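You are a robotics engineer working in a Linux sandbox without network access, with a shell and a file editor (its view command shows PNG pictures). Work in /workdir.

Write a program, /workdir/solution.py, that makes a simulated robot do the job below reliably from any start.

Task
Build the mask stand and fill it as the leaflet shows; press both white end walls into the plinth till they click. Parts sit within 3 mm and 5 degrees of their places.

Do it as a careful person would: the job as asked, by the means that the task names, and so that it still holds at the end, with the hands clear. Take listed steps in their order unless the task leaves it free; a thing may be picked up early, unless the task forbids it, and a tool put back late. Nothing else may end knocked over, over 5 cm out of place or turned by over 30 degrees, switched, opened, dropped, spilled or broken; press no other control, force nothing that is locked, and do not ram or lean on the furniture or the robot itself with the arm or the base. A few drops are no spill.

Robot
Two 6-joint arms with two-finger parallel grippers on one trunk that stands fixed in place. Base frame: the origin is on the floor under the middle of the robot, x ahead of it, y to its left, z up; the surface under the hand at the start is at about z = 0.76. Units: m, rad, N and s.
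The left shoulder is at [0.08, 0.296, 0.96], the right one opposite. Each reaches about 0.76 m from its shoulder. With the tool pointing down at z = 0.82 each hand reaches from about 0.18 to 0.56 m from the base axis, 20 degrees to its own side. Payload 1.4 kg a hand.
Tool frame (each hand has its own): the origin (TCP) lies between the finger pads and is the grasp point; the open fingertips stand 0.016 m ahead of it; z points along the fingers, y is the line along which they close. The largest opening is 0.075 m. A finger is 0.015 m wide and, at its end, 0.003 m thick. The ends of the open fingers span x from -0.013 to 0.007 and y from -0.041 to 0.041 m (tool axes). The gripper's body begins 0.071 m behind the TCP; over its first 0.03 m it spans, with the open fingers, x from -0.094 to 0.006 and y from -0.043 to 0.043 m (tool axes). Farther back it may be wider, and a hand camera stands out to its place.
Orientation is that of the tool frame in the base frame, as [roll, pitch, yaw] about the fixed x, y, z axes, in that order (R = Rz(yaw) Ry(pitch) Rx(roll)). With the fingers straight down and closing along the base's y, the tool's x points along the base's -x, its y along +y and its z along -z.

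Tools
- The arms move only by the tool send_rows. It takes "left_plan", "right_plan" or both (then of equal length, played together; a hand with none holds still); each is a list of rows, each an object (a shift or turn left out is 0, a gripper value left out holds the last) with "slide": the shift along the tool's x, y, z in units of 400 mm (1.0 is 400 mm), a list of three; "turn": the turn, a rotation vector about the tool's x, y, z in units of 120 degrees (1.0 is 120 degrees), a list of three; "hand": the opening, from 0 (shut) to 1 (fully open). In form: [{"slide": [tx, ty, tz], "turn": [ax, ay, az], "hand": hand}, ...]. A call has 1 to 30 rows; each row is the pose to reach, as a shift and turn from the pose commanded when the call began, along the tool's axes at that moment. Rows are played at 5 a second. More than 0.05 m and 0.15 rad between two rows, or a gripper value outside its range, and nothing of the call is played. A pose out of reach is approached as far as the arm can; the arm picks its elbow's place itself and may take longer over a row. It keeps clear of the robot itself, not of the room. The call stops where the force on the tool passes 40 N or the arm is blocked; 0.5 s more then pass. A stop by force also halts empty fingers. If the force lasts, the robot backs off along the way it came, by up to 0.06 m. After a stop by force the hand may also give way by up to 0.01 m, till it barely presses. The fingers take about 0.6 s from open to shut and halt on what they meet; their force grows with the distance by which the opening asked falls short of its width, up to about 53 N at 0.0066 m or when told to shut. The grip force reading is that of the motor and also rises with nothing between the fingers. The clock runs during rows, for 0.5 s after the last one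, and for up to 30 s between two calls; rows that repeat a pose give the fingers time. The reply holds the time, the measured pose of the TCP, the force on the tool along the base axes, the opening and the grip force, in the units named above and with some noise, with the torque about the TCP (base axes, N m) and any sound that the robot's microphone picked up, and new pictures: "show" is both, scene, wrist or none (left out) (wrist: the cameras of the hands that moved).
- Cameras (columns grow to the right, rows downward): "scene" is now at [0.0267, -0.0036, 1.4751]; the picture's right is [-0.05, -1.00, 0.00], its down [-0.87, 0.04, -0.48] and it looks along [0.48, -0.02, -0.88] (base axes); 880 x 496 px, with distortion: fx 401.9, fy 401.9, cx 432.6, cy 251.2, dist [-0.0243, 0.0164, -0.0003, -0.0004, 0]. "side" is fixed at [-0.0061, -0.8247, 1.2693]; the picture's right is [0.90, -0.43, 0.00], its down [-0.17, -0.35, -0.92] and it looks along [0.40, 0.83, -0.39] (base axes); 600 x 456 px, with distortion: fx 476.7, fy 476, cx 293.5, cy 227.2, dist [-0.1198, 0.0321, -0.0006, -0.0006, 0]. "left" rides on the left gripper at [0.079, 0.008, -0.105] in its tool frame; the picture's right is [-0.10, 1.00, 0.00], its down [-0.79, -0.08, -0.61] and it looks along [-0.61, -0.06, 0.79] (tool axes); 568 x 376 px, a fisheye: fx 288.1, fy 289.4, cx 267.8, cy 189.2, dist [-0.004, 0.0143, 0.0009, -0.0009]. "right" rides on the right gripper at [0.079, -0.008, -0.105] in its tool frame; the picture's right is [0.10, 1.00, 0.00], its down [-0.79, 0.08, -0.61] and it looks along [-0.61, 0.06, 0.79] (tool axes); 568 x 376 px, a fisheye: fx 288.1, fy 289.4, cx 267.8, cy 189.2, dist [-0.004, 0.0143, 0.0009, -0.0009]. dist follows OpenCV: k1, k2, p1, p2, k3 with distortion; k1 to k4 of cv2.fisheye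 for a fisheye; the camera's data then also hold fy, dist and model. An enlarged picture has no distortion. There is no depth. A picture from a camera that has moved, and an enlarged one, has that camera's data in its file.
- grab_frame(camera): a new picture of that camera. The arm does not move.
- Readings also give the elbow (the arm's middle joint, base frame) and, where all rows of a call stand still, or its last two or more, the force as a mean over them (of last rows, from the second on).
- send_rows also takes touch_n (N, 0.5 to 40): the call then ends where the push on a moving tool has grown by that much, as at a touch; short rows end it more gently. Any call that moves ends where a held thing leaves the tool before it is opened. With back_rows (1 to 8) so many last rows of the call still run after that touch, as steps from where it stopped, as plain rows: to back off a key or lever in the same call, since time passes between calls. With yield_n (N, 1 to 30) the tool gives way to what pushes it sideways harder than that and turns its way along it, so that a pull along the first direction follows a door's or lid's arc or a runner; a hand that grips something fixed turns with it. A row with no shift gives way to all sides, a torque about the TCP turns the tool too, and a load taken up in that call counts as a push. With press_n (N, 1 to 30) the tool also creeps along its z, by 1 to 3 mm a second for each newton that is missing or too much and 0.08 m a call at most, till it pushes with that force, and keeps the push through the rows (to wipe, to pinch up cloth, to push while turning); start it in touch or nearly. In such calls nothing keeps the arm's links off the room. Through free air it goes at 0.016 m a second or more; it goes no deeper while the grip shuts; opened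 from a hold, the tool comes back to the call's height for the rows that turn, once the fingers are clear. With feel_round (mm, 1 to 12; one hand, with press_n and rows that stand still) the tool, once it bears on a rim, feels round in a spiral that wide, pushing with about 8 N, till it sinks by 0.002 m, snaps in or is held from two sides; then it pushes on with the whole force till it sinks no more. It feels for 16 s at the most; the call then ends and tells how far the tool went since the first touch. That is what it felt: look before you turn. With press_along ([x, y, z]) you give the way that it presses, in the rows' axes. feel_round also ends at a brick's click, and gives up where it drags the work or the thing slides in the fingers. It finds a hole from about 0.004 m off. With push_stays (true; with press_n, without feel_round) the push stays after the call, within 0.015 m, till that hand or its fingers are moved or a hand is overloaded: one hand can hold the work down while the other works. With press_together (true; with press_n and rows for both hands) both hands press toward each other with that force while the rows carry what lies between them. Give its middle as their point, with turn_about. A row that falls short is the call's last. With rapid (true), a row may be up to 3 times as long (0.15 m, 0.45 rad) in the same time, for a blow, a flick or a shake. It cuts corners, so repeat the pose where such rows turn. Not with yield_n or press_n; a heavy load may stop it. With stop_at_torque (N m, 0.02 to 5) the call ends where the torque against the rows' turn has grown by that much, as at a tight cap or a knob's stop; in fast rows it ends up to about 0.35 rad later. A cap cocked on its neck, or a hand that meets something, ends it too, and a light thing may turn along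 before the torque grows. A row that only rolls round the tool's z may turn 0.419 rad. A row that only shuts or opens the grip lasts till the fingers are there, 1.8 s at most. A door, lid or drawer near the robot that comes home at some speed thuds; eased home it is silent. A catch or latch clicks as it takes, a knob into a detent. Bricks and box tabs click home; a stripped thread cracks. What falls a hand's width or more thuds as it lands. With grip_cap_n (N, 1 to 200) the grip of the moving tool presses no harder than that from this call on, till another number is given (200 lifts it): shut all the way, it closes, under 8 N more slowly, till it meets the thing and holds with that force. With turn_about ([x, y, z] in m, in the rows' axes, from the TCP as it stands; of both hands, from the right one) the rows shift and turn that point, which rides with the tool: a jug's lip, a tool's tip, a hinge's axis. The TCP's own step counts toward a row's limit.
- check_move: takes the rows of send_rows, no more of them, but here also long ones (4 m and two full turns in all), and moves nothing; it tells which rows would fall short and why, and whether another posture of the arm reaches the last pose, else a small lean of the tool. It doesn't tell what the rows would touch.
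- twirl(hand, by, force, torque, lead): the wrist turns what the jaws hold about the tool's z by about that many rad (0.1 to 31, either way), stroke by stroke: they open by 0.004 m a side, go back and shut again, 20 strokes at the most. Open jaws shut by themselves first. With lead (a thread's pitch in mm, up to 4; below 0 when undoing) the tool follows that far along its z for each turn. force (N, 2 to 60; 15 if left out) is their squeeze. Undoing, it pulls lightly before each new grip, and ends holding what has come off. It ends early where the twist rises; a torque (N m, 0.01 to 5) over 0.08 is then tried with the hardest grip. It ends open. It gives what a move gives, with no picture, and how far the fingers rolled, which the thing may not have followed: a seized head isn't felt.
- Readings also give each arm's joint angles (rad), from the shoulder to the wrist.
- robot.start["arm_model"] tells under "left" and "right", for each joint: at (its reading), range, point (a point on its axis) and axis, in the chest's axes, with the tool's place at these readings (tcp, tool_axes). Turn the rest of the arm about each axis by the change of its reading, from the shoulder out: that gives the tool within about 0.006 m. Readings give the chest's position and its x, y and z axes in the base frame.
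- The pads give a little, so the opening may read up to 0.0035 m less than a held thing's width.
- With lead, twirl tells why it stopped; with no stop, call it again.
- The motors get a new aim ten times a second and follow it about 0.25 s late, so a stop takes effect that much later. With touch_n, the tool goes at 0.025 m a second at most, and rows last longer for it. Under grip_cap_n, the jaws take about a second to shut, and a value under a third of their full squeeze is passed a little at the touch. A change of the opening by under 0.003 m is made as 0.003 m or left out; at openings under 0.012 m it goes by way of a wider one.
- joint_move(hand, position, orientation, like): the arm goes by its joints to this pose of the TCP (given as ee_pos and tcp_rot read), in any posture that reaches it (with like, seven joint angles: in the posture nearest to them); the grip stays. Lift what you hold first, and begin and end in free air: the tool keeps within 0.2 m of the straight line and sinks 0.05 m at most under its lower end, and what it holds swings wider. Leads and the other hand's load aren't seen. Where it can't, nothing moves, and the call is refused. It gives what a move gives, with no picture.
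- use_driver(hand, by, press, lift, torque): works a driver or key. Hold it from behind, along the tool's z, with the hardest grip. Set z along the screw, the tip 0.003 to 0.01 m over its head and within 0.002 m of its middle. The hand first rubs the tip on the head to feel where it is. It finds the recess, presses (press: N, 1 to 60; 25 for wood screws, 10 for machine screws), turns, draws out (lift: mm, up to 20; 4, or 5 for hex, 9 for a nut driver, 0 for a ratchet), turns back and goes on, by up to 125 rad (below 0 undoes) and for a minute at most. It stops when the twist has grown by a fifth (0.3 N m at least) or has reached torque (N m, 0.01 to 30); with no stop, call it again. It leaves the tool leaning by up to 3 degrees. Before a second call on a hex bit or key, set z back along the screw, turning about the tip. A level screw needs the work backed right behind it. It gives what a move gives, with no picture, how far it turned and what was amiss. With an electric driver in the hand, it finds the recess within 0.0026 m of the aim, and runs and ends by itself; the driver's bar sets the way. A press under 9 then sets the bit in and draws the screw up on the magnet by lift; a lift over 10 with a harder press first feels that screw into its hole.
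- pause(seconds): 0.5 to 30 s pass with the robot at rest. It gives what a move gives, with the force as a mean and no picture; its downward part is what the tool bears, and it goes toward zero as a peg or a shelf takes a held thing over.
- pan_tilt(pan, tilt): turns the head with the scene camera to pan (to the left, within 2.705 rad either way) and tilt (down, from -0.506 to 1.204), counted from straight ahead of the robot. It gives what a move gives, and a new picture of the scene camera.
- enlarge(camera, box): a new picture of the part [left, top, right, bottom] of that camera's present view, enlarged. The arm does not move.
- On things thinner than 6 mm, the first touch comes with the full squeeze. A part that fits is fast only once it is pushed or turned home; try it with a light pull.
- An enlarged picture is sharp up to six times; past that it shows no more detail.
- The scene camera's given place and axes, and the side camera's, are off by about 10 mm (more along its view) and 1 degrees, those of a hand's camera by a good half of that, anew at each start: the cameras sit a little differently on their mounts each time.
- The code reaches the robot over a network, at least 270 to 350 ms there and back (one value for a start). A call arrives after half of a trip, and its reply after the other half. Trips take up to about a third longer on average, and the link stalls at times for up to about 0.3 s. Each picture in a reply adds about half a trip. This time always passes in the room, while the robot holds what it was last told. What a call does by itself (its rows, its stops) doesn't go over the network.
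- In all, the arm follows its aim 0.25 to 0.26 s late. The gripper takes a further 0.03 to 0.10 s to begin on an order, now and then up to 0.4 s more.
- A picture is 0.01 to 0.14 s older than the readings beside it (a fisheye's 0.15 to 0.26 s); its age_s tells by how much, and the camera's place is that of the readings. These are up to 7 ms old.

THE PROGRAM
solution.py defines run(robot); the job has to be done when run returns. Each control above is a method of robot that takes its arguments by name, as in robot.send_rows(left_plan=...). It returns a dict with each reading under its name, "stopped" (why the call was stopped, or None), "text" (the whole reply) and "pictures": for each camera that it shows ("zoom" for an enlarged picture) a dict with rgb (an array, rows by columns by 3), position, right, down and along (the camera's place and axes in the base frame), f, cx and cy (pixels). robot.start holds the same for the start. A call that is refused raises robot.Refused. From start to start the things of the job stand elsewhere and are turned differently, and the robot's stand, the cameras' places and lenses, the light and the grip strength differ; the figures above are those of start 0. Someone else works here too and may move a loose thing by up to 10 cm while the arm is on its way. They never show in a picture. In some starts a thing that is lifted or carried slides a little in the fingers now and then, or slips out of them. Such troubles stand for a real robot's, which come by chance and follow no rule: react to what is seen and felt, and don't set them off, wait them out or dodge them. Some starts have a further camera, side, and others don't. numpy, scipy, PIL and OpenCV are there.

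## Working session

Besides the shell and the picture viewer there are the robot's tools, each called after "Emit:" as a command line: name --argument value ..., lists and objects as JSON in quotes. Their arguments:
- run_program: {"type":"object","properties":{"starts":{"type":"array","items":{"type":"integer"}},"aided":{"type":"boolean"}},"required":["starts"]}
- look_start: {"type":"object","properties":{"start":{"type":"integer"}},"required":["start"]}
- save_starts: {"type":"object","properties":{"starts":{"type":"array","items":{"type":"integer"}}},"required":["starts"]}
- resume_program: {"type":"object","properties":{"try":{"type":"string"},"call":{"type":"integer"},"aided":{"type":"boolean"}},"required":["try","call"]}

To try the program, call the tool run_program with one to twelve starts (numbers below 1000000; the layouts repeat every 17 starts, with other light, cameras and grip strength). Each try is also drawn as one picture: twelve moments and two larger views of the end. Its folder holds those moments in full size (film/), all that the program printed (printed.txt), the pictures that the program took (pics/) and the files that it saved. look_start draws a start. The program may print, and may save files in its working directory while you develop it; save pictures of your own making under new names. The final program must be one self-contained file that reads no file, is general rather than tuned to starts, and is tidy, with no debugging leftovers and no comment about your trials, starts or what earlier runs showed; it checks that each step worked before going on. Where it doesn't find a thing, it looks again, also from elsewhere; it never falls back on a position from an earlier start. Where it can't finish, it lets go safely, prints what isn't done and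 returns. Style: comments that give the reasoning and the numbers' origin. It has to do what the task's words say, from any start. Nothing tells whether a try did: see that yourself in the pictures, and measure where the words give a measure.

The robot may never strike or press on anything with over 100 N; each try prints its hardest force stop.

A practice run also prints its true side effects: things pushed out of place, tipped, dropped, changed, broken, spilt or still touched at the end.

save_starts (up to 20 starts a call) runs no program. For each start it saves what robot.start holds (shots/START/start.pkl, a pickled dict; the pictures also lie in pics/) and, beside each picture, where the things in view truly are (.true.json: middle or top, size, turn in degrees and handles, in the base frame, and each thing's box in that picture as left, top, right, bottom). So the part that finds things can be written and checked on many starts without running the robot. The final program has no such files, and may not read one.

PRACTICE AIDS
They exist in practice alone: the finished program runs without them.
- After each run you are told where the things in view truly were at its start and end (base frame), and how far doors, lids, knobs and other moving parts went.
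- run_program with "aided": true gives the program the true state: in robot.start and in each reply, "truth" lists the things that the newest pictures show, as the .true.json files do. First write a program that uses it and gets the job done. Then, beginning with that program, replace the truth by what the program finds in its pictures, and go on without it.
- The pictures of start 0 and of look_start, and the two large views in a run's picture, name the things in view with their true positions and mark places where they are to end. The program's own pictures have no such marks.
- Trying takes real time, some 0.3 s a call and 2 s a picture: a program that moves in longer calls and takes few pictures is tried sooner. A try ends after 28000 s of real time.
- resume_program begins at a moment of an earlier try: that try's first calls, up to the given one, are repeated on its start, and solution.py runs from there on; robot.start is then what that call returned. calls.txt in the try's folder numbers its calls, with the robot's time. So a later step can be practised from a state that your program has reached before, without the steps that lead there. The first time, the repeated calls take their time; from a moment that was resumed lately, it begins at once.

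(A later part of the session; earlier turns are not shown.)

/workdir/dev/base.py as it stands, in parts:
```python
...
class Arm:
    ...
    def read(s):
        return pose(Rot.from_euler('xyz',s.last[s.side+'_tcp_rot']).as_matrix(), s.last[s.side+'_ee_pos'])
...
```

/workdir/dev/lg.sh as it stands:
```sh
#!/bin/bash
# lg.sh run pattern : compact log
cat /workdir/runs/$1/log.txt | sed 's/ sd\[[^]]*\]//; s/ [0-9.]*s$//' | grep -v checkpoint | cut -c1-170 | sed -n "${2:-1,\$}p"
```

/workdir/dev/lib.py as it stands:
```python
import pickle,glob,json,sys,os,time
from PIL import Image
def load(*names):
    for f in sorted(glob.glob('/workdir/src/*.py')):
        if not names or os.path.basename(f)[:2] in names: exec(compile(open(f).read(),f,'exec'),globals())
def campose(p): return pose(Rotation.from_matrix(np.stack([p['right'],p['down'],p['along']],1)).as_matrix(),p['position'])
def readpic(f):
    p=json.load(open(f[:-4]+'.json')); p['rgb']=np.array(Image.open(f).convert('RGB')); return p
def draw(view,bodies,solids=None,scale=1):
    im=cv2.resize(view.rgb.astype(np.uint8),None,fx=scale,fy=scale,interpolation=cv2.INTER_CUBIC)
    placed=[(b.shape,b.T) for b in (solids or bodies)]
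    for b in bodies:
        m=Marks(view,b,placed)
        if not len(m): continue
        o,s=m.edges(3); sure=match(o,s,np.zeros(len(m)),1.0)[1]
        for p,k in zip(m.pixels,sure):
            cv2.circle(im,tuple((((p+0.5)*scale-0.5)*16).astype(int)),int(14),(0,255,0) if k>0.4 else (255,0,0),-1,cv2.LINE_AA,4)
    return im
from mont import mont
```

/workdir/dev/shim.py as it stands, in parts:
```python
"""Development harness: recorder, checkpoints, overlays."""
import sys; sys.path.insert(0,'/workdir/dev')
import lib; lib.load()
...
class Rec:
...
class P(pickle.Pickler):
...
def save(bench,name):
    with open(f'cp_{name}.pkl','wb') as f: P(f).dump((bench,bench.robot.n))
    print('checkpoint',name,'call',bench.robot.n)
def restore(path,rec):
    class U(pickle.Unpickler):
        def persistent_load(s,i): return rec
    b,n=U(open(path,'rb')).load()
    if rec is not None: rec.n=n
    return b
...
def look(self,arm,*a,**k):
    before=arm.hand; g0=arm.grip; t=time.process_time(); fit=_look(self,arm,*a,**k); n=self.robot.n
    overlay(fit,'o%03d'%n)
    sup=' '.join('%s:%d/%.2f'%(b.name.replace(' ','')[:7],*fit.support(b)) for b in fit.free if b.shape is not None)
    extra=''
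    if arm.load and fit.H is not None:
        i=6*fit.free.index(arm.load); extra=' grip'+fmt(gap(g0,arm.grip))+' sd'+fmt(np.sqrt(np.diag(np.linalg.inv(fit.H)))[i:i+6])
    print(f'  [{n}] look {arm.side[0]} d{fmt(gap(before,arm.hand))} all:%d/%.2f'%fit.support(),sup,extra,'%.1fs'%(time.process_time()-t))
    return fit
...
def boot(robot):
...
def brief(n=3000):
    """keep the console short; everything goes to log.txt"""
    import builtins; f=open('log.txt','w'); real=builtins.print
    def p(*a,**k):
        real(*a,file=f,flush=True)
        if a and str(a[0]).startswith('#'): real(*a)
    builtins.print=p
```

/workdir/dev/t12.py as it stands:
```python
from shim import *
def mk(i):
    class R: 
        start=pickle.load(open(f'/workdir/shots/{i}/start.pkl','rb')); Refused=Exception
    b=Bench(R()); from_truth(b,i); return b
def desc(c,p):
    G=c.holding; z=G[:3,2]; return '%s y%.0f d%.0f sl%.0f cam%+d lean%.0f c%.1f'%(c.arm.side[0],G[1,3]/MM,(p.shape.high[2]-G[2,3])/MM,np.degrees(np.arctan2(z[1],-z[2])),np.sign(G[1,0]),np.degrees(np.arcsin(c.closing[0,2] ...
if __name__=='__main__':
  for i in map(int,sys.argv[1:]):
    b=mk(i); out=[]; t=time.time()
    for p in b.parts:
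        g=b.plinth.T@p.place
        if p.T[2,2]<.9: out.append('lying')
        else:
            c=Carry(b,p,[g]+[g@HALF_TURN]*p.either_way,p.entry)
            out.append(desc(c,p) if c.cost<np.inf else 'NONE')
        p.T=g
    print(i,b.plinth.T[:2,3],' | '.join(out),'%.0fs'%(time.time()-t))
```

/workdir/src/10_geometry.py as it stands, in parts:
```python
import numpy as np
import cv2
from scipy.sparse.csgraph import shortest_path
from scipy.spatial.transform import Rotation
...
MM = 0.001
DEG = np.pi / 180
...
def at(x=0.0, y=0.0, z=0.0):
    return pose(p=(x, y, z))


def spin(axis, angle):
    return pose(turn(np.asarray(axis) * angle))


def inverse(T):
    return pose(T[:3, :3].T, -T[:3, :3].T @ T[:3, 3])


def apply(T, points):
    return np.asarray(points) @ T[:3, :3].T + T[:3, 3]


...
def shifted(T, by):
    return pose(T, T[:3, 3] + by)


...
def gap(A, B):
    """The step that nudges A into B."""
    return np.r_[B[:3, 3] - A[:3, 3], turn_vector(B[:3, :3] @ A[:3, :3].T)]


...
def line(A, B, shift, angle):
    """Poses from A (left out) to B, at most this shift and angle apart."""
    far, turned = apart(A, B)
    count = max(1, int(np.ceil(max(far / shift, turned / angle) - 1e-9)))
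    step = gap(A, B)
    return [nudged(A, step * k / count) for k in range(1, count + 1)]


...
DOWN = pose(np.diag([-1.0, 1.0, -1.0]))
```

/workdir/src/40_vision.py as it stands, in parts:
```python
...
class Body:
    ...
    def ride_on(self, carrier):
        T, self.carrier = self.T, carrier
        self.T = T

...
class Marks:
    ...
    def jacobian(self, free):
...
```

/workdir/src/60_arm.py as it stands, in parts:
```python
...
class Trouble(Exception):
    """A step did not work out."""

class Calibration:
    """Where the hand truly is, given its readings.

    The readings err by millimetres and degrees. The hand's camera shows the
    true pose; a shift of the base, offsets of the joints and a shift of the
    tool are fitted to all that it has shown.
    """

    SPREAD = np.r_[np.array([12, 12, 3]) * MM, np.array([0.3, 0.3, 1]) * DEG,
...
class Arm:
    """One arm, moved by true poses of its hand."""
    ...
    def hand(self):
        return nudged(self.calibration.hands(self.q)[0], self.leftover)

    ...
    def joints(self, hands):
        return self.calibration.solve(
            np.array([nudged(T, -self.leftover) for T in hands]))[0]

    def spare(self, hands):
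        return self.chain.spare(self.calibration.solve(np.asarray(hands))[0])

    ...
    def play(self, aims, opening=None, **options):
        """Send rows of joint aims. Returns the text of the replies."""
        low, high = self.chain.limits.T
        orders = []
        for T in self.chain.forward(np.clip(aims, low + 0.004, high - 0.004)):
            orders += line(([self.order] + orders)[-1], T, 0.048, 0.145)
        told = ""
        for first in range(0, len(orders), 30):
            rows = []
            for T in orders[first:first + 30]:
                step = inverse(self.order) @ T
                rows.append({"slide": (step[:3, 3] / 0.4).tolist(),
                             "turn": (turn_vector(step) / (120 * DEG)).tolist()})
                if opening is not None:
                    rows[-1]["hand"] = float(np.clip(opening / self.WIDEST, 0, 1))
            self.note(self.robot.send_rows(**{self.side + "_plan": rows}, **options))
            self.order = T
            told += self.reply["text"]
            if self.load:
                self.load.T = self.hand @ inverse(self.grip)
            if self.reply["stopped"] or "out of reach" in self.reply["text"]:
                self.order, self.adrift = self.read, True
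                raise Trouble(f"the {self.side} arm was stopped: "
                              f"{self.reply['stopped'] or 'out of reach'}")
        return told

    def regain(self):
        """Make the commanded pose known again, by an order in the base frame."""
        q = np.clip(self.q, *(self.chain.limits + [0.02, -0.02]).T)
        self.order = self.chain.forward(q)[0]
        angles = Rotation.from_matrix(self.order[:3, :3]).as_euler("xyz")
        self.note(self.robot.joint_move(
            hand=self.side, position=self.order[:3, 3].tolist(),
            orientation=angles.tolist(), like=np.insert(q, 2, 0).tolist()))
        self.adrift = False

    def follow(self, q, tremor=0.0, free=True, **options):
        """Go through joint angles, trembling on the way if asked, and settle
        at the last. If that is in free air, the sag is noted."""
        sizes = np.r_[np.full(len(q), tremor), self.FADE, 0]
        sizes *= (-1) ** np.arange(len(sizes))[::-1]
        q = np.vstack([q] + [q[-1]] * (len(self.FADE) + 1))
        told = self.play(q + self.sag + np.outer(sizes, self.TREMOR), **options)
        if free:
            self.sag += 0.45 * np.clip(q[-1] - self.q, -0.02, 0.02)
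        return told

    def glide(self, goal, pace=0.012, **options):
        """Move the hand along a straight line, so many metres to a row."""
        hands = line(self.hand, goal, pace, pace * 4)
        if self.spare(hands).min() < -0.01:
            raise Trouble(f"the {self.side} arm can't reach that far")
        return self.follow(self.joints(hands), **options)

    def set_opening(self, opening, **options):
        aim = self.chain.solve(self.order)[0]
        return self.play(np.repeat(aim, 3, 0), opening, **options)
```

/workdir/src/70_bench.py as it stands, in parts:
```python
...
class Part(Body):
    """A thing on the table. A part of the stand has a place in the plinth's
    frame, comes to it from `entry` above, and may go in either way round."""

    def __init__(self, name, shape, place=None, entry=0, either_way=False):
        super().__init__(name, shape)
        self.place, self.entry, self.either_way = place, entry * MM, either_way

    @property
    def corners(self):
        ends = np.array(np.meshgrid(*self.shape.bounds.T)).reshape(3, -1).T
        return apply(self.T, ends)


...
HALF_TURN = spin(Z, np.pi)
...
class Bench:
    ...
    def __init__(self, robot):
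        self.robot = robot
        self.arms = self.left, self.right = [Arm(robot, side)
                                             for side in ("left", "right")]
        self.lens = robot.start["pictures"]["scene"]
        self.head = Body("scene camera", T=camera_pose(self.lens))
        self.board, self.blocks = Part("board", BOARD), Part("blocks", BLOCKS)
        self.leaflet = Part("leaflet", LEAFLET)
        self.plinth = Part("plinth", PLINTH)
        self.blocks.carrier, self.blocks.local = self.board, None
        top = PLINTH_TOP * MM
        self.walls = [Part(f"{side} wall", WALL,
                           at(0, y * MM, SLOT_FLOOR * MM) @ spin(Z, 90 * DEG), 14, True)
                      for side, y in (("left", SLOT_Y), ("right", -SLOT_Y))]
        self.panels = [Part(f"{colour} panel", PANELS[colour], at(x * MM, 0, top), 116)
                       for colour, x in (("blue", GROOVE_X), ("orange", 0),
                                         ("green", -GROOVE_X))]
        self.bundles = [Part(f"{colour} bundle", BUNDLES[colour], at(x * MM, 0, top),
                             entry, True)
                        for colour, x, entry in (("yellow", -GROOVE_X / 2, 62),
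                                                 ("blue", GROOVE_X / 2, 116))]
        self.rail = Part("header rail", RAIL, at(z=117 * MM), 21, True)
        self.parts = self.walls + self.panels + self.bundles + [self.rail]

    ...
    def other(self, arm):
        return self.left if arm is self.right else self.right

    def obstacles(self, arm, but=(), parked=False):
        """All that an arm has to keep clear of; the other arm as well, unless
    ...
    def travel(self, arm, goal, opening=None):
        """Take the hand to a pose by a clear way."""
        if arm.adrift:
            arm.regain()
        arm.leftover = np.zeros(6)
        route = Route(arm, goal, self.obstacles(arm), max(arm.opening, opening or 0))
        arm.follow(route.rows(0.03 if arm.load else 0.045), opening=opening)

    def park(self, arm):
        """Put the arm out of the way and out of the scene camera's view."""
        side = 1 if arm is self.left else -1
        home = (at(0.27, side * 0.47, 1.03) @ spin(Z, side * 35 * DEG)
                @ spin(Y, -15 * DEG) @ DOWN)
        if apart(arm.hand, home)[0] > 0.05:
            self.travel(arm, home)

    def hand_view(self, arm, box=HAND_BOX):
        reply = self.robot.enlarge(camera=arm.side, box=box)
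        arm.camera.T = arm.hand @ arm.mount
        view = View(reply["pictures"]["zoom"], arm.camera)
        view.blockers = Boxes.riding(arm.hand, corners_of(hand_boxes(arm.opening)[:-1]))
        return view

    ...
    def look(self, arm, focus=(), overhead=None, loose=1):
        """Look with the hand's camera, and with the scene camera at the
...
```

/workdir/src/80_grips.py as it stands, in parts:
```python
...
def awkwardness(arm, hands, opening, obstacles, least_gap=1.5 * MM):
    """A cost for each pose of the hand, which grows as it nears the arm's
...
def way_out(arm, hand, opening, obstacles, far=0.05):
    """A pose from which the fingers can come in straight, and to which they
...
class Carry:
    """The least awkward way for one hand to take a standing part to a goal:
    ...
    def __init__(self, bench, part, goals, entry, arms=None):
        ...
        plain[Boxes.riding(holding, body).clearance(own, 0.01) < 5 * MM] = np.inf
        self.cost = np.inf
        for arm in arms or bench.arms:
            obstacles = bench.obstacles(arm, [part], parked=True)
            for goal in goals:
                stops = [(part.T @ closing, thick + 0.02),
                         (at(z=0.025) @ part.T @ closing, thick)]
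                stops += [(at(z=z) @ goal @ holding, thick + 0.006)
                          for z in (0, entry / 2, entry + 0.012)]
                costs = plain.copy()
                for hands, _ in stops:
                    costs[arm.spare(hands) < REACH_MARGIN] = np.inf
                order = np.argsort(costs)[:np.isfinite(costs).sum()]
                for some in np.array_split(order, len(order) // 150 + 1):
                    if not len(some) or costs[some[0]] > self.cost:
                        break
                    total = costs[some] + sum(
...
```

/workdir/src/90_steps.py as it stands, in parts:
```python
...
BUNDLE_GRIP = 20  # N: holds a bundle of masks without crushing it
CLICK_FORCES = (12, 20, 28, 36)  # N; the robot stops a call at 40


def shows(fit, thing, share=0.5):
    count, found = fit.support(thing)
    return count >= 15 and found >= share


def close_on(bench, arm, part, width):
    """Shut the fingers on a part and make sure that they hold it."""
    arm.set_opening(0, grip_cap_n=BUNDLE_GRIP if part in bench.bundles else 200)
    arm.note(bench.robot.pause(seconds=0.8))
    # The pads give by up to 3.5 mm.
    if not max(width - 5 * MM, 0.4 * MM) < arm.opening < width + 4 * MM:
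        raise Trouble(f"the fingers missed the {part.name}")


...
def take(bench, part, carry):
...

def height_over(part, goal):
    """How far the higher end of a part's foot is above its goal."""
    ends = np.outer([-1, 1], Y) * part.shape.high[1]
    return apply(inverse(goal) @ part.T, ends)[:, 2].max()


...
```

```bash
cd /workdir; python3 - <<'E'
s=open('src/90_steps.py').read()
head=s[:s.index("def height_over(")]
new='''def foot_of(part, goal):
    """Where the two ends of a part's foot are, less where they should be."""
    ends = np.outer([-1, 1], Y) * part.shape.high[1]
    return apply(inverse(goal) @ part.T, ends) - ends


def look_at_stand(bench, arm, loose=1):
    """See the held part and the stand together, and make sure of both."""
    part = arm.load
    points = np.vstack([part.corners, bench.plinth.corners])
    for loose in (loose, 6):
        fit = bench.look(arm, [bench.plinth], points, loose)
        if shows(fit, part, 0.65) and shows(fit, bench.plinth):
            return
    if not (shows(fit, part) and shows(fit, bench.plinth)):
        raise Trouble(f"the {part.name} and the plinth can't both be seen")


def bring(bench, arm, way, **options):
    """Move the held part through poses that are given in the plinth's frame."""
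    hands = [arm.hand]
    for T in way:
        hands += line(hands[-1], bench.plinth.T @ T @ arm.grip, 0.002, 0.01)
    if arm.spare(hands).min() < -0.01:
        raise Trouble(f"the {arm.side} arm can't reach that far")
    arm.follow(arm.joints(hands[1:]), **options)


def line_up(bench, arm, T):
    """Hover with the part's foot as near to a pose as friction allows: each
    settling lands within about a millimetre, so try a few."""
    for allowed in (0.4, 0.5, 0.6, 0.8, 1.0):
        bring(bench, arm, [T])
        miss = foot_of(arm.load, bench.plinth.T @ T)
        if abs(miss * [1, 0.6, 0]).max() < allowed * MM:
            break


def way_in(bench, arm, place):
    """The held part's poses over its opening, just inside it, and well in.

    A slot has only 0.5 mm of play. So a wall goes in with its nearer corner
    first and 6 mm short of the slot's end, slides up to that end, and is
    then set upright: only the line-up across the slot has to be right.
    """
    part = arm.load
    end = 0
    if part in bench.walls:
        along = (bench.plinth.T @ place)[:3, 1]
        end = -np.sign(along @ (arm.hand[:3, 3] - arm.chain.shoulder))
    corner = at(y=end * part.shape.high[1])

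    def lowered(depth, short, tilt):
        return (place @ at(0, -end * short * MM, part.mouth - depth * MM)
                @ corner @ spin(X, -end * tilt * DEG) @ inverse(corner))

    return (lowered(-3, 6, 4), lowered(6, 6, 4),
            [lowered(6, -3, 4), lowered(8, -3, 0), lowered(9, 0, 0)])


def lower_into(bench, arm, place):
    """Carry the held part to the stand and lower it into its place."""
    part = arm.load

    def heights():
        return foot_of(part, bench.plinth.T @ place)[:, 2]

    bench.travel(arm, bench.plinth.T @ at(z=part.entry + 0.02) @ place @ arm.grip)
    look_at_stand(bench, arm, loose=3)
    over, inside, further = way_in(bench, arm, place)
    bring(bench, arm, [at(z=part.entry - part.mouth + 0.002) @ over])
    # Should the pictures mislead, later attempts aim a little to each side.
    for aside in ((0, 0), (0, 0), (0, 0), (1, 0), (-1, 0), (0, 1), (0, -1), (2, 0), (-2, 0)):
        aside = at(*np.array(aside) * MM)
        look_at_stand(bench, arm)
        line_up(bench, arm, over @ aside)
        bring(bench, arm, [inside @ aside], tremor=1.5, free=False)
        print("dip", foot_of(part, bench.plinth.T @ at(z=part.mouth) @ place).ravel() / MM)
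        if heights().min() < part.mouth - 0.002:
            bring(bench, arm, further, tremor=1.5, free=False)
            look_at_stand(bench, arm)
            print("in", foot_of(part, bench.plinth.T @ at(z=part.mouth) @ place).ravel() / MM)
            if heights().max() < part.mouth - 0.003:
                break
        bring(bench, arm, [at(z=0.002) @ over], tremor=1.5)
    else:
        raise Trouble(f"the {part.name} does not go in")
    # In stages, so that a jam is noticed before the soft arm pushes hard.
    top = heights().mean()
    stages = np.linspace(top, 0, int(top / 0.035) + 2)[1:]
    for stage in stages:
        bring(bench, arm, [at(z=stage) @ place], tremor=1.5, free=False)
        if len(stages) > 1:
            look_at_stand(bench, arm)
        print("stage", round(stage / MM), foot_of(part, bench.plinth.T @ at(z=stage) @ place).ravel() / MM)
        if heights().min() > stage + 0.012:
            raise Trouble(f"the {part.name} jams")


def press_down(bench, arm, forces):
    """Press straight down, harder each time, till a click is heard. The aim
    of each joint leads by just what the force bends it. Returns that force."""
    rest = arm.q
    lever = arm.chain.jacobian(rest).T @ np.r_[-Z, 0, 0, 0] / arm.STIFFNESS
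    force, clicks = 0, bench.robot.heard["snap"]
    for harder in forces:
        ramp = np.r_[np.linspace(force, harder, 4), harder, harder]
        tremor = np.outer([1.5, -1.5, 1.5, -1.5, 1, 0], arm.TREMOR)
        arm.play(rest + np.outer(ramp, lever) + tremor)
        force = harder
        if bench.robot.heard["snap"] > clicks:
            break
    arm.play(rest + np.outer(np.linspace(force, 0, 6), lever))
    return force if bench.robot.heard["snap"] > clicks else None


def press_on(bench, part, spots, forces):
    """Press a part of the stand down with shut fingers, at the handiest of
    some spots along its top."""
    hands, costs = [], []
    for y, pitch, roll, yaw in product(spots, range(-45, 16, 15), range(-30, 31, 15),
                                       range(-90, 91, 45)):
        tip = apply(part.T, [0, y * MM, part.shape.high[2]])
        hands.append(at(*tip) @ spin(Y, pitch * DEG) @ spin(X, roll * DEG)
                     @ spin(Z, yaw * DEG) @ DOWN @ at(z=-SHUT_TIP))
        costs.append((pitch / 20) ** 2 + (roll / 15) ** 2 + abs(y) / 60)
    hands = np.array(hands)
    costs = np.array([costs + sum(awkwardness(arm, at(z=z) @ hands, 0, bench.obstacles(
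        arm, [part], parked=True)) for z in (0.002, 0.025)) for arm in bench.arms])
    if costs.min() == np.inf:
        raise Trouble(f"no hand can press on the {part.name}")
    side, k = np.unravel_index(costs.argmin(), costs.shape)
    arm, spot = bench.arms[side], inverse(part.T) @ hands[k]
    bench.park(bench.other(arm))
    bench.travel(arm, at(z=0.025) @ hands[k], 0)
    bench.look(arm, [bench.plinth, part], np.vstack([part.corners, bench.plinth.corners]))
    arm.glide(at(z=0.006) @ part.T @ spot, 0.005)
    arm.glide(at(z=-0.002) @ part.T @ spot, 0.002, tremor=1.5, free=False)
    print("touch", gap(part.T @ spot, arm.hand)[:3] / MM)
    force = press_down(bench, arm, forces)
    arm.glide(at(z=0.025) @ part.T @ spot, 0.005)
    return force


def let_go(bench, arm):
    part, arm.load = arm.load, None
    opening = max(part.shape.size[0] + 0.008, 0.014)
    arm.set_opening(opening)
    away = way_out(arm, arm.hand, opening, bench.obstacles(arm, [part]), 0.06)
    arm.glide(away, 0.006, tremor=1.5)


def click_again(bench):
    """A nudge at a wall's top can spring its catch. That is heard as a pop,
    but can't be seen, so both walls are pressed home again."""
    for _ in range(3):
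        if not bench.robot.heard.pop("pop", 0):
            return
        for wall in bench.walls:
            if wall.click_force:
                print("again", wall.name, press_on(bench, wall, (-30, -20, 20, 30),
                         [f for f in CLICK_FORCES if f <= wall.click_force + 8]))


def install(bench, part):
    places = [part.place] + [part.place @ HALF_TURN] * part.either_way
    carry = Carry(bench, part, [bench.plinth.T @ p for p in places], part.entry)
    if carry.cost == np.inf:
        raise Trouble(f"no hand can take the {part.name} to its place")
    arm, place = carry.arm, inverse(bench.plinth.T) @ carry.goal
    take(bench, part, carry)
    lower_into(bench, arm, place)
    if part in bench.walls:
        part.click_force = press_down(bench, arm, CLICK_FORCES)
        if not part.click_force:
            raise Trouble(f"the {part.name} did not click")
    let_go(bench, arm)
    part.ride_on(bench.plinth)
    bench.look(arm, [bench.plinth, part], np.vstack([part.corners, bench.plinth.corners]))
    print("placed", gap(place, part.local)[:3] / MM, gap(place, part.local)[3:] / DEG)
    click_again(bench)
'''
head=head.replace('''CLICK_FORCES = (12, 20, 28, 36)  # N; the robot stops a call at 40
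''','''CLICK_FORCES = (12, 20, 28, 36)  # N; the robot stops a call at 40
SHUT_TIP = 18 * MM  # how far the shut fingertips stand ahead of the TCP
''')
open('src/90_steps.py','w').write(head+new)
s=open('src/10_geometry.py').read()
s=s.replace("import numpy as np\nimport cv2\n","import re\nfrom collections import Counter\nfrom itertools import product\n\nimport cv2\nimport numpy as np\n")
open('src/10_geometry.py','w').write(s)
s=open('src/60_arm.py').read()
s=s.replace('''class Calibration:''','''class Listener:
    """The robot's controls, with a count of the sounds in their replies."""

    def __init__(self, robot):
        self.controls, self.start, self.heard = robot, robot.start, Counter()

    def call(self, control, **arguments):
        reply = getattr(self.controls, control)(**arguments)
        for sounds in re.findall(r"heard: (.*)", reply["text"]):
            self.heard.update(re.findall(r"[a-z]+", sounds))
        return reply


class Calibration:''')
s=s.replace('self.robot.send_rows(**{self.side + "_plan": rows}, **options)','self.robot.call("send_rows", **{self.side + "_plan": rows}, **options)')
s=s.replace('self.robot.joint_move(\n            hand','self.robot.call(\n            "joint_move", hand')
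s=s.replace('''        """Send rows of joint aims. Returns the text of the replies."""''','''        """Send rows of joint aims."""''').replace('        told = ""\n','').replace('            told += self.reply["text"]\n','').replace('''or 'out of reach'}")
        return told
''','''or 'out of reach'}")
''').replace("        told = self.play(q + self.sag","        self.play(q + self.sag").replace("0.02, 0.02)\n        return told\n","0.02, 0.02)\n").replace("return self.follow(","self.follow(").replace("return self.play(","self.play(")
open('src/60_arm.py','w').write(s)
s=open('src/70_bench.py').read()
s=s.replace('self.robot.enlarge(camera=','self.robot.call("enlarge", camera=')
s=s.replace('''        self.robot = robot
        self.arms = self.left, self.right = [Arm(robot, side)''','''        self.robot = Listener(robot)
        self.arms = self.left, self.right = [Arm(self.robot, side)''')
s=s.replace('''    frame, comes to it from `entry` above, and may go in either way round."""

    def __init__(self, name, shape, place=None, entry=0, either_way=False):
        super().__init__(name, shape)
        self.place, self.entry, self.either_way = place, entry * MM, either_way
''','''    frame, and may go in either way round. It clears the stand at `entry`
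    above that place, and meets its close fit at `mouth` (millimetres)."""

    def __init__(self, name, shape, place=None, entry=0, either_way=False, mouth=None):
        super().__init__(name, shape)
        self.place, self.either_way = place, either_way
        self.entry, self.mouth = entry * MM, (mouth or entry) * MM
        self.click_force = None
''').replace("at(z=117 * MM), 21, True)","at(z=117 * MM), 21, True, 11)")
open('src/70_bench.py','w').write(s)
s=open('src/90_steps.py').read()
s=s.replace("bench.robot.pause(seconds=0.8)",'bench.robot.call("pause", seconds=0.8)')
open('src/90_steps.py','w').write(s)
s=open('src/80_grips.py').read()
s=s.replace("for z in (0, entry / 2, entry + 0.012)]","for z in (0, entry / 2, entry + 0.02)]")
open('src/80_grips.py','w').write(s)
s=open('dev/shim.py').read()
s=s.replace("bench.robot.n","bench.robot.controls.n").replace("self.robot.n","self.robot.controls.n")
open('dev/shim.py','w').write(s)
E
cat > solution.py <<'E'
import sys; sys.path.insert(0,'/workdir/dev')
from shim import *
def run(robot):
    brief(); b=boot(robot)
    for p in b.parts:
        save(b,p.name.replace(' ','_')); print('==',p.name)
        try: install(b,p)
        except Trouble as e:
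            print('#',p.name,e); return
    for a in b.arms: b.park(a)
    print('# done')
E
cd dev; python3 t12.py 1 2 4 6 7 9 10 14
```

```text
1 [ 0.38 -0.03] r y0 d22 sl20 cam-1 lean0 c1.0 | r y0 d22 sl10 cam-1 lean0 c0.8 | l y15 d12 sl-30 cam+1 lean0 c1.4 | l y15 d22 sl-20 cam+1 lean0 c1.1 | l y15 d12 sl-10 cam+1 lean0 c1.1 | l y-15 d4 sl10 cam-1 lean0 c1.6 | l y15 d4 sl60 cam-1 lean0 c4.9 | r y30 d12 sl30 cam-1 lean0 c1.8 2s
2 [0.42 0.02] r y0 d22 sl40 cam-1 lean0 c1.5 | r y0 d22 sl10 cam-1 lean0 c0.8 | l y15 d22 sl-30 cam+1 lean0 c1.4 | l y15 d22 sl-20 cam+1 lean0 c1.2 | l y15 d12 sl-10 cam+1 lean0 c1.2 | r y15 d4 sl-50 cam+1 lean0 c2.5 | l y0 d4 sl50 cam-1 lean0 c3.0 | r y0 d12 sl20 cam-1 lean0 c1.1 2s
4 [0.47 0.02] r y-30 d22 sl40 cam-1 lean0 c1.8 | r y0 d22 sl20 cam-1 lean0 c0.9 | l y0 d12 sl-50 cam+1 lean0 c2.5 | l y15 d22 sl-30 cam+1 lean0 c1.5 | l y15 d12 sl-20 cam+1 lean0 c1.2 | l y0 d4 sl-20 cam+1 lean11 c2.0 | l y0 d4 sl-50 cam+1 lean-15 c4.6 | l y0 d12 sl30 cam-1 lean0 c1.4 2s
6 [ 0.42 -0.03] r y-15 d22 sl20 cam-1 lean0 c1.1 | r y0 d22 sl10 cam-1 lean0 c0.8 | l y0 d22 sl-40 cam+1 lean0 c1.7 | l y15 d22 sl-20 cam+1 lean0 c1.2 | l y15 d12 sl-20 cam+1 lean0 c1.2 | l y15 d4 sl20 cam-1 lean0 c2.0 | l y0 d4 sl-50 cam+1 lean8 c3.4 | r y0 d12 sl40 cam-1 lean0 c1.7 2s
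7 [ 0.33 -0.03] r y0 d22 sl10 cam-1 lean0 c0.9 | r y0 d22 sl10 cam-1 lean0 c0.8 | l y0 d12 sl-20 cam+1 lean0 c1.1 | l y15 d12 sl-10 cam+1 lean0 c1.0 | l y15 d12 sl-10 cam+1 lean0 c1.1 | r y0 d4 sl10 cam-1 lean0 c1.3 | l y-15 d4 sl-50 cam+1 lean0 c3.1 | r y0 d12 sl10 cam-1 lean0 c0.9 2s
9 [ 0.42 -0.13] r y0 d22 sl10 cam-1 lean0 c0.9 | r y0 d22 sl10 cam-1 lean0 c0.8 | l y0 d35 sl-50 cam+1 lean0 c2.7 | l y0 d22 sl-40 cam+1 lean0 c1.7 | r y0 d4 sl10 cam-1 lean0 c1.3 | r y0 d4 sl-10 cam-1 lean-12 c2.2 | r y15 d4 sl-60 cam+1 lean0 c3.6 | r y-30 d12 sl10 cam+1 lean0 c1.3 2s
10 [ 0.42 -0.08] r y0 d22 sl20 cam-1 lean0 c0.9 | r y0 d22 sl10 cam-1 lean0 c0.8 | l y0 d12 sl-50 cam+1 lean0 c2.3 | l y15 d22 sl-30 cam+1 lean0 c1.4 | l y15 d12 sl-20 cam+1 lean0 c1.2 | l y0 d4 sl-30 cam+1 lean0 c1.8 | l y0 d4 sl50 cam-1 lean-8 c3.4 | r y-15 d12 sl10 cam-1 lean0 c1.1 2s
14 [ 0.33 -0.03] r y0 d22 sl10 cam-1 lean0 c0.9 | r y0 d22 sl10 cam-1 lean0 c0.8 | l y0 d12 sl-20 cam+1 lean0 c1.1 | l y15 d12 sl-10 cam+1 lean0 c1.0 | l y15 d12 sl-10 cam+1 lean0 c1.1 | l y0 d4 sl-10 cam+1 lean0 c1.4 | r y0 d4 sl-50 cam+1 lean0 c2.9 | r y0 d12 sl-10 cam+1 lean0 c0.9 2s
```

Emit:
run_program --starts '[1,14]'

```text
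start 1: the program ran to its end; ended at 949 s after 347 calls; force stops 0; side effects: ms small is still touched; picture: runs/016_start1/film.png
truly, at the start (base frame, m): green panel middle [0.3, 0.217, 0.794], turned -90.0 degrees; orange panel middle [0.355, 0.217, 0.8], turned -90.0 degrees; blue panel middle [0.41, 0.217, 0.806], turned -90.0 degrees; yellow mask bundle middle [0.477, 0.263, 0.813], turned -106.0 degrees; blue mask bundle middle [0.546, 0.246, 0.817], turned 93.0 degrees; header rail middle [0.526, -0.02, 0.793], turned -120.0 degrees; grooved end wall middle [0.355, -0.21, 0.836], turned -90.0 degrees; grooved end wall middle [0.355, -0.295, 0.836], turned -90.0 degrees; mask stand plinth middle [0.375, -0.03, 0.782], turned -90.0 degrees; grey parts board middle [0.415, -0.02, 0.773], turned -90.0 degrees; wet wipe pack middle [0.334, 0.488, 0.785], turned -40.0 degrees; travel wipe sachet middle [0.353, 0.538, 0.815], turned -78.0 degrees; wet wipe pack middle [0.502, 0.509, 0.836], turned -7.0 degrees; wet wipe pack middle [0.414, 0.559, 0.785], turned -37.0 degrees; wet wipe pack middle [0.608, 0.462, 0.785], turned -4.0 degrees; wet wipe pack middle [0.592, 0.565, 0.876], turned -87.0 degrees
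truly, at the end (base frame, m): green panel middle [0.329, -0.03, 0.816], turned -91.0 degrees; orange panel middle [0.376, -0.03, 0.822], turned -91.0 degrees; blue panel middle [0.423, -0.03, 0.828], turned -90.0 degrees; yellow mask bundle middle [0.475, 0.263, 0.836], turned -106.0 degrees; blue mask bundle middle [0.546, 0.246, 0.817], turned 93.0 degrees; header rail middle [0.526, -0.02, 0.793], turned -120.0 degrees; grooved end wall middle [0.377, 0.067, 0.844], turned -91.0 degrees; grooved end wall middle [0.375, -0.129, 0.844], turned -90.0 degrees; wet wipe pack middle [0.502, 0.509, 0.836], turned -7.0 degrees; wet wipe pack middle [0.608, 0.462, 0.785], turned -4.0 degrees; wet wipe pack middle [0.334, 0.488, 0.785], turned -40.0 degrees; travel wipe sachet middle [0.353, 0.538, 0.815], turned -78.0 degrees; grey parts board middle [0.415, -0.02, 0.773], turned -90.0 degrees; wet wipe pack middle [0.414, 0.559, 0.785], turned -37.0 degrees; wet wipe pack middle [0.592, 0.565, 0.876], turned -87.0 degrees; mask stand plinth middle [0.376, -0.031, 0.782], turned -91.0 degrees
truly, parts that move: kitchen scale tare button slides from 0 (shut) to 2 (open) mm: -0 at the start, -0 to -0 on the way, -0 at the end
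# yellow bundle the left arm finds no clear way

start 14: the program ran to its end; ended at 758 s after 287 calls; force stops 0; side effects: ms small is still touched; picture: runs/016_start14/film.png
truly, at the start (base frame, m): green panel middle [0.25, 0.218, 0.794], turned -90.0 degrees; orange panel middle [0.305, 0.217, 0.8], turned -90.0 degrees; blue panel middle [0.36, 0.217, 0.806], turned -90.0 degrees; yellow mask bundle middle [0.5, 0.268, 0.813], turned 83.0 degrees; blue mask bundle middle [0.489, 0.08, 0.817], turned 75.0 degrees; header rail middle [0.409, -0.333, 0.793], turned -85.0 degrees; grooved end wall middle [0.305, -0.21, 0.836], turned -90.0 degrees; grooved end wall middle [0.333, -0.294, 0.836], turned -89.0 degrees; mask stand plinth middle [0.325, -0.03, 0.782], turned -90.0 degrees; grey parts board middle [0.365, -0.02, 0.773], turned -90.0 degrees; wet wipe pack middle [0.284, 0.488, 0.785], turned -40.0 degrees; travel wipe sachet middle [0.303, 0.538, 0.815], turned -78.0 degrees; wet wipe pack middle [0.452, 0.509, 0.836], turned -7.0 degrees
truly, at the end (base frame, m): green panel middle [0.278, -0.03, 0.816], turned -90.0 degrees; orange panel middle [0.326, -0.03, 0.822], turned -90.0 degrees; blue panel middle [0.373, -0.031, 0.828], turned -90.0 degrees; yellow mask bundle middle [0.498, 0.27, 0.835], turned 82.0 degrees; blue mask bundle middle [0.489, 0.08, 0.817], turned 75.0 degrees; header rail middle [0.409, -0.333, 0.793], turned -85.0 degrees; grooved end wall middle [0.326, 0.067, 0.844], turned -91.0 degrees; grooved end wall middle [0.325, -0.129, 0.844], turned -90.0 degrees; wet wipe pack middle [0.558, 0.462, 0.785], turned -4.0 degrees; wet wipe pack middle [0.452, 0.509, 0.836], turned -7.0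 degrees; wet wipe pack middle [0.542, 0.565, 0.876], turned -87.0 degrees; wet wipe pack middle [0.284, 0.488, 0.785], turned -40.0 degrees; wet wipe pack middle [0.364, 0.559, 0.785], turned -37.0 degrees; grey parts board middle [0.365, -0.02, 0.773], turned -90.0 degrees; travel wipe sachet middle [0.303, 0.538, 0.815], turned -78.0 degrees; kitchen scale tare button middle [0.504, -0.555, 0.779], slid to -0.0 (shut 0.0, open 0.002)
truly, parts that move: kitchen scale tare button slides from 0 (shut) to 2 (open) mm: -0 at the start, -0 to -0 on the way, -0 at the end
# yellow bundle the left arm finds no clear way
```

```bash
cd /workdir; for r in 016_start1 016_start14; do echo; dev/lg.sh $r | grep -v "look" | sed 's/  */ /g; s/heard: //' | tr '\n' ';' | cut -c1-5000; done
```

```text
mount 0.825 [-6.2 -0.9 -2.8 | -0.2 1.1 -0.1];mount 0.9625 [-8.8 -0.5 0.8 | 0.2 1.1 0.4];== left wall;dip [-0.87 7.89 -1.51 -0.7 7.58 6.79];dip [-0.64 7.09 -5.28 -0.72 6.79 2.88];in [ 1.08 -2.24 -8.75 -0.1 -2.25 -9.83];stage 0 [ 1.04 -1.17 3.41 0.69 -1.17 3.34]; [53] snap;placed [ 0.68 -0.06 0.39] [ 0.02 -0.06 -0.15];== right wall;dip [-0.32 5.32 -5.2 -0.34 5.04 2.72];in [ 0.38 0.22 -8.76 0.43 0.22 -8.66];stage 0 [0.5 0.2 1.57 0.57 0.2 1.79]; [89] snap;placed [-0.41 -0.59 0.98] [-0.03 0.16 -0.09];== blue panel;dip [ 0.19 -0.61 -5.45 0.59 -0.61 -5.88];in [ -0.07 -0.04 -10.76 0.36 -0.04 -10.59]; [122] pop;stage 79 [ 0.45 -0.2 0.94 1.12 -0.2 -0.03];stage 53 [-0.24 -1.41 -2.83 0.11 -1.42 -2.02];stage 26 [-1.03 -1.47 4.51 0.92 -1.52 0.98]; [131] pop;stage 0 [-1.03 -2.84 3.93 0.74 -2.86 1.2 ];placed [ 0.44 -2.86 0.12] [-0.31 -0.05 0.18];touch [0.48 0.97 2.9 ]; [148] snap;again left wall 28;touch [1.27 1.3 1.62]; [157] snap;again right wall 20;== orange panel;dip [ 0.36 -0.22 -5.3 0.67 -0.22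 -5.72]; [184] pop;in [-1.5 -0.58 -9.35 -0.55 -0.58 -9.28]; [187] pop;stage 80 [-0.21 0.31 1.02 0.19 0.31 0.63];stage 53 [-0.21 -0.23 0.83 0. -0.23 0.05];stage 27 [-0.36 0.36 1.33 0.38 0.36 0.47];stage 0 [ 3.81 -1.32 -4.25 1.14 -1.42 1.14];placed [ 1.02 -1.38 -0.53] [ 0.51 -0.38 0.2 ];touch [ 1.63 -0.68 1.5 ]; [211] snap;again left wall 28;touch [0.95 1.3 1.99]; [222] snap;again right wall 20;== green panel; [246] pop;dip [ 0.82 -0.54 -5.97 0.41 -0.54 -6.43];in [-0.37 -0.55 -9.65 -0.41 -0.55 -9.62];stage 80 [-0.26 -0.81 -0.26 0.16 -0.81 -0.96];stage 53 [ 0.45 0.81 0.53 0.64 0.81 -0.76];stage 27 [ 0.78 0.31 -2.24 0.19 0.31 -0.51];stage 0 [ 3.49 0.9 -5.2 0.19 0.75 1.55];placed [ 0.69 0.78 -0.01] [ 1.18 -0.5 0.51];touch [ 0.63 -0.82 2.07]; [276] pop;again left wall None;touch [1.07 0.61 1.33]; [286] snap;again right wall 20;touch [ 1.95 -1.79 2.28]; [298] snap;again left wall 28; [307] pop;touch [1.39 1.19 1.56]; [309] snap;again right wall 20;touch [ 0.8 -0.53 1.7 ];again left wall None; [331] pop;touch [1.95 1.05 2.23]; [333] snap;again right wall 20;== yellow bundle;# yellow bundle the left arm finds no clear way;

mount 0.875 [5.2 -2.8 -5.2 | 0.5 0.6 0.0];mount 0.9125 [-3.8 -0.3 6.2 | 0.1 0.9 -0.3];== left wall;dip [-3.3 6.96 1.3 -3.43 6.64 9.68];dip [-0.19 6.88 -5.54 -0.11 6.61 2.16];in [ 0.44 -1.55 -7.98 -0.05 -1.55 -8.99];stage 0 [ 0.35 -0.97 3.19 0.35 -0.97 3.22]; [48] snap;placed [-0.65 -0.27 1.38] [ 0.08 0.28 -0.12];== right wall;dip [ 0.67 6.18 -5.92 0.65 5.91 1.86];in [ 0.38 -0.15 -10.58 0.19 -0.15 -10.64];stage 0 [ 0.32 0.37 1.85 -0.35 0.37 1.91]; [81] snap;placed [-0. -0.24 0.61] [0.09 0.03 0.1 ];== blue panel;dip [-0.02 -0.65 -4.13 0.64 -0.66 -5.09]; [111] pop;in [ -0.53 0.81 -11.28 -0.39 0.81 -11.35];stage 70 [-0.69 -0.48 0.23 0.06 -0.48 0.14];stage 35 [ 0.26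 0.35 0.15 -0.26 0.35 0.19];stage 0 [ 0.68 -0.1 2.88 -0.05 -0.11 2.44];placed [ 0.61 -0.09 0.53] [ 0.29 -0.07 0.19];touch [ 1.83 -1.15 1.3 ]; [134] snap;again left wall 20;touch [0.65 0.17 1.87];again right wall None;== orange panel;dip [-0.01 1.33 -4.55 -0.47 1.33 -4.36];in [ 0.46 1.26 -9.38 -0.1 1.26 -9.13]; [175] pop;stage 80 [ 0.65 0.48 -0.3 -0.5 0.47 0.6 ];stage 53 [ 0.19 0.35 2.2 -0.48 0.35 2.15];stage 27 [ 0.82 -0.32 0.93 0.54 -0.32 0.32];stage 0 [ 0.3 -0.63 2.04 0.89 -0.63 0.55];placed [ 0.52 -0.62 0.49] [ 0.57 -0.16 0.16];touch [ 0.23 -0.86 1.58]; [198] snap;again left wall 20;touch [2. 1.14 2.06];again right wall None;== green panel; [235] pop;dip [ 0.07 0.15 -5.79 -0.27 0.15 -5.84];in [ 0.67 0.93 -9.28 0.02 0.92 -8.94]; [239] pop;stage 80 [ 0.6 -0.31 1.54 0.67 -0.32 0.33];stage 53 [-0.22 1.04 -1.91 -0.21 1.04 -1.73];stage 27 [ 1.09 1.26 -3.62 0.11 1.25 -1.6 ];stage 0 [ 1.66 -0.03 -1.28 0.36 -0.05 1.23];placed [ 0.37 -0.05 0.59] [ 0.78 -0.29 0.29];touch [ 0.49 -1.26 1.85]; [262] snap;again left wall 20;touch [1.8 1.46 1.74]; [273] snap;again right wall 20;== yellow bundle;# yellow bundle the left arm finds no clear way;
```

```bash
cd /workdir; grep checkpoint runs/016_start14/log.txt; cat > solution.py <<'E'
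import sys; sys.path.insert(0,'/workdir/dev')
from shim import *
def run(robot):
    brief()
    robot=Rec(robot); b=restore('/workdir/runs/016_start14/cp_blue_panel.pkl',robot)
    arm=b.right; P=b.plinth.T
    def push(H,d):
        b.travel(arm,at(z=.04)@H,0.0); b.look(arm); arm.glide(H); b.look(arm); arm.glide(H)
        rest=arm.q; lever=arm.chain.jacobian(rest).T@np.r_[d,0,0,0]/arm.STIFFNESS; h0=arm.hand; out=[]
        for f in (.5,1,1.5,2,2.5,3,3.5,4,5,6,7,8,10):
            arm.play(rest+arm.sag+np.outer([f-.25,f],lever)); out.append('%.1f:%.1f(%.1f)'%(f,gap(h0,arm.hand)[:3]@d/MM,gap(h0,arm.calibration.hands(rest+f*lever)[0])[:3]@d/MM))
            if b.robot.heard.pop('pop',0): out.append('POP'); break
        print('#',*out)
        arm.play(np.array([rest+arm.sag]*2)); arm.glide(shifted(H,-.01*d)); arm.glide(at(z=.04)@arm.hand)
    push(P@at(-.056-.011,-.098,.146)@DOWN,X)
    push(P@at(0.02,.098-.007-.009,.146)@DOWN,Y)
E
```

```text
checkpoint left_wall call 16
checkpoint right_wall call 53
checkpoint blue_panel call 86
checkpoint orange_panel call 148
checkpoint green_panel call 212
checkpoint yellow_bundle call 275
```

Emit:
resume_program --try "016_start14" --call 86

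```text
start 14: the program crashed; ended at 246 s after 12 calls; force stops 0; side effects: none; picture: runs/017_start14/film.png
truly, at the start (base frame, m): green panel middle [0.25, 0.218, 0.794], turned -90.0 degrees; orange panel middle [0.305, 0.217, 0.8], turned -90.0 degrees; blue panel middle [0.36, 0.217, 0.806], turned -90.0 degrees; yellow mask bundle middle [0.5, 0.268, 0.813], turned 83.0 degrees; blue mask bundle middle [0.489, 0.08, 0.817], turned 75.0 degrees; header rail middle [0.409, -0.333, 0.793], turned -85.0 degrees; grooved end wall middle [0.305, -0.21, 0.836], turned -90.0 degrees; grooved end wall middle [0.333, -0.294, 0.836], turned -89.0 degrees; mask stand plinth middle [0.325, -0.03, 0.782], turned -90.0 degrees; grey parts board middle [0.365, -0.02, 0.773], turned -90.0 degrees; wet wipe pack middle [0.284, 0.488, 0.785], turned -40.0 degrees; travel wipe sachet middle [0.303, 0.538, 0.815], turned -78.0 degrees; wet wipe pack middle [0.452, 0.509, 0.836], turned -7.0 degrees
truly, at the end (base frame, m): green panel middle [0.25, 0.218, 0.794], turned -90.0 degrees; orange panel middle [0.305, 0.217, 0.8], turned -90.0 degrees; blue panel middle [0.36, 0.217, 0.806], turned -90.0 degrees; yellow mask bundle middle [0.5, 0.268, 0.813], turned 83.0 degrees; blue mask bundle middle [0.489, 0.08, 0.817], turned 75.0 degrees; header rail middle [0.409, -0.333, 0.793], turned -85.0 degrees; grooved end wall middle [0.326, 0.068, 0.844], turned -90.0 degrees; grooved end wall middle [0.324, -0.128, 0.844], turned -90.0 degrees; grey parts board middle [0.365, -0.02, 0.773], turned -90.0 degrees; mask stand plinth middle [0.325, -0.03, 0.782], turned -90.0 degrees; travel wipe sachet middle [0.303, 0.538, 0.815], turned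 -78.0 degrees; wet wipe pack middle [0.284, 0.488, 0.785], turned -40.0 degrees; wet wipe pack middle [0.452, 0.509, 0.836], turned -7.0 degrees; wet wipe pack middle [0.364, 0.559, 0.785], turned -37.0 degrees; wet wipe pack middle [0.447, 0.648, 0.834], turned -165.0 degrees; wet wipe pack middle [0.542, 0.565, 0.876], turned -87.0 degrees
truly, parts that move: kitchen scale tare button slides from 0 (shut) to 2 (open) mm: -0 at the start, -0 to -0 on the way, -0 at the end
# 0.5:0.6(1.6) POP
```

```bash
cd /workdir; cat runs/017_start14/log.txt | cut -c1-100; tail -3 runs/017_start14/printed.txt; sed -i 's/-.056-.011/-.056-.0165/; s/push(P@at(0.02,.098-.007-.009,.146)@DOWN,Y)/push(P@at(0.02,-.098-.007-.010,.146)@DOWN,Y)/' solution.py
python3 - <<'E'
s=open('/workdir/solution.py').read()
s=s.replace("    push(P@at(-.056-.0165,-.098,.146)@DOWN,X)\n","    push(P@at(-.056-.0165,-.098,.146)@DOWN,X)\n    click_again(b) if 0 else None\n")
s=s.replace("    def push(H,d):\n","    def push(H,d,arm):\n").replace("@DOWN,X)","@DOWN,X,b.right)").replace("push(P@at(0.02,-.098-.007-.010,.146)@DOWN,Y)","b.park(b.right); push(P@at(0.02,.098+.007+.010,.146)@DOWN,-Y,b.left)")
s=s.replace("h0=arm.hand; out=[]","h0=arm.hand; out=[b.robot.heard.pop('pop',0)]")
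open('/workdir/solution.py','w').write(s)
E
```

```text
  [88] look r d[1.4 -0.4 0.4 | 0.1 -0.2 0.0] all:727/0.91   0.3s
  [89] heard: pop
  [90] look r d[0.3 -0.3 0.3 | -0.0 0.4 -0.1] all:592/0.90   0.3s
  [91] heard: snap
# 0.5:0.6(1.6) POP
  [98] look r d[-0.6 -0.6 -0.8 | -0.1 -0.1 -0.0] all:747/0.90   0.3s
Traceback (most recent call last):

  File "<frozen runpy>", line 203, in _run_module_as_main

  File "<frozen runpy>", line 88, in _run_code


  File "solution.py", line 16, in run
    push(P@at(0.02,.098-.007-.009,.146)@DOWN,Y)
    ~~~~^^^^^^^^^^^^^^^^^^^^^^^^^^^^^^^^^^^^^^^

  File "solution.py", line 8, in push
    b.travel(arm,at(z=.04)@H,0.0); b.look(arm); arm.glide(H); b.look(arm); arm.glide(H)
                                                ~~~~~~~~~^^^

  File "/workdir/src/60_arm.py", line 190, in glide
    raise Trouble(f"the {self.side} arm can't reach that far")

lib.Trouble: the right arm can't reach that far

# 0.5:0.6(1.6) POP
```

Emit:
resume_program --try "016_start14" --call 86

```text
start 14: the program ran to its end; ended at 284 s after 31 calls; force stops 0; side effects: none; picture: runs/018_start14/film.png
truly, at the start (base frame, m): green panel middle [0.25, 0.218, 0.794], turned -90.0 degrees; orange panel middle [0.305, 0.217, 0.8], turned -90.0 degrees; blue panel middle [0.36, 0.217, 0.806], turned -90.0 degrees; yellow mask bundle middle [0.5, 0.268, 0.813], turned 83.0 degrees; blue mask bundle middle [0.489, 0.08, 0.817], turned 75.0 degrees; header rail middle [0.409, -0.333, 0.793], turned -85.0 degrees; grooved end wall middle [0.305, -0.21, 0.836], turned -90.0 degrees; grooved end wall middle [0.333, -0.294, 0.836], turned -89.0 degrees; mask stand plinth middle [0.325, -0.03, 0.782], turned -90.0 degrees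; grey parts board middle [0.365, -0.02, 0.773], turned -90.0 degrees; wet wipe pack middle [0.284, 0.488, 0.785], turned -40.0 degrees; travel wipe sachet middle [0.303, 0.538, 0.815], turned -78.0 degrees; wet wipe pack middle [0.452, 0.509, 0.836], turned -7.0 degrees
truly, at the end (base frame, m): green panel middle [0.25, 0.218, 0.794], turned -90.0 degrees; orange panel middle [0.305, 0.217, 0.8], turned -90.0 degrees; blue panel middle [0.36, 0.217, 0.806], turned -90.0 degrees; yellow mask bundle middle [0.5, 0.268, 0.813], turned 83.0 degrees; blue mask bundle middle [0.489, 0.08, 0.817], turned 75.0 degrees; header rail middle [0.409, -0.333, 0.793], turned -85.0 degrees; grooved end wall middle [0.326, 0.068, 0.844], turned -90.0 degrees; grooved end wall middle [0.325, -0.128, 0.844], turned -90.0 degrees; mask stand plinth middle [0.325, -0.03, 0.782], turned -90.0 degrees; grey parts board middle [0.365, -0.02, 0.773], turned -90.0 degrees; kitchen scale tare button middle [0.504, -0.555, 0.779], slid to -0.0 (shut 0.0, open 0.002); packing card middle [0.45, -0.71, 0.76], turned -86.0 degrees; kitchen scale middle [0.59, -0.5, 0.769], turned -90.0 degrees; mask stand leaflet middle [0.733, -0.027, 0.893], turned -90.0 degrees; wet wipe pack middle [0.284, 0.488, 0.785], turned -40.0 degrees; wet wipe pack middle [0.452, 0.509, 0.836], turned -7.0 degrees
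truly, parts that move: kitchen scale tare button slides from 0 (shut) to 2 (open) mm: -0 at the start, -0 to -0 on the way, -0 at the end
# 0 0.5:0.6(1.2) 1.0:1.6(4.2) 1.5:3.7(7.1) 2.0:3.8(10.1) 2.5:4.2(13.0) 3.0:4.8(16.0) 3.5:5.3(19.0) POP
# 0 0.5:2.0(2.5) 1.0:2.8(5.1) 1.5:3.5(7.7) 2.0:6.9(10.2) 2.5:9.3(12.8) POP
```

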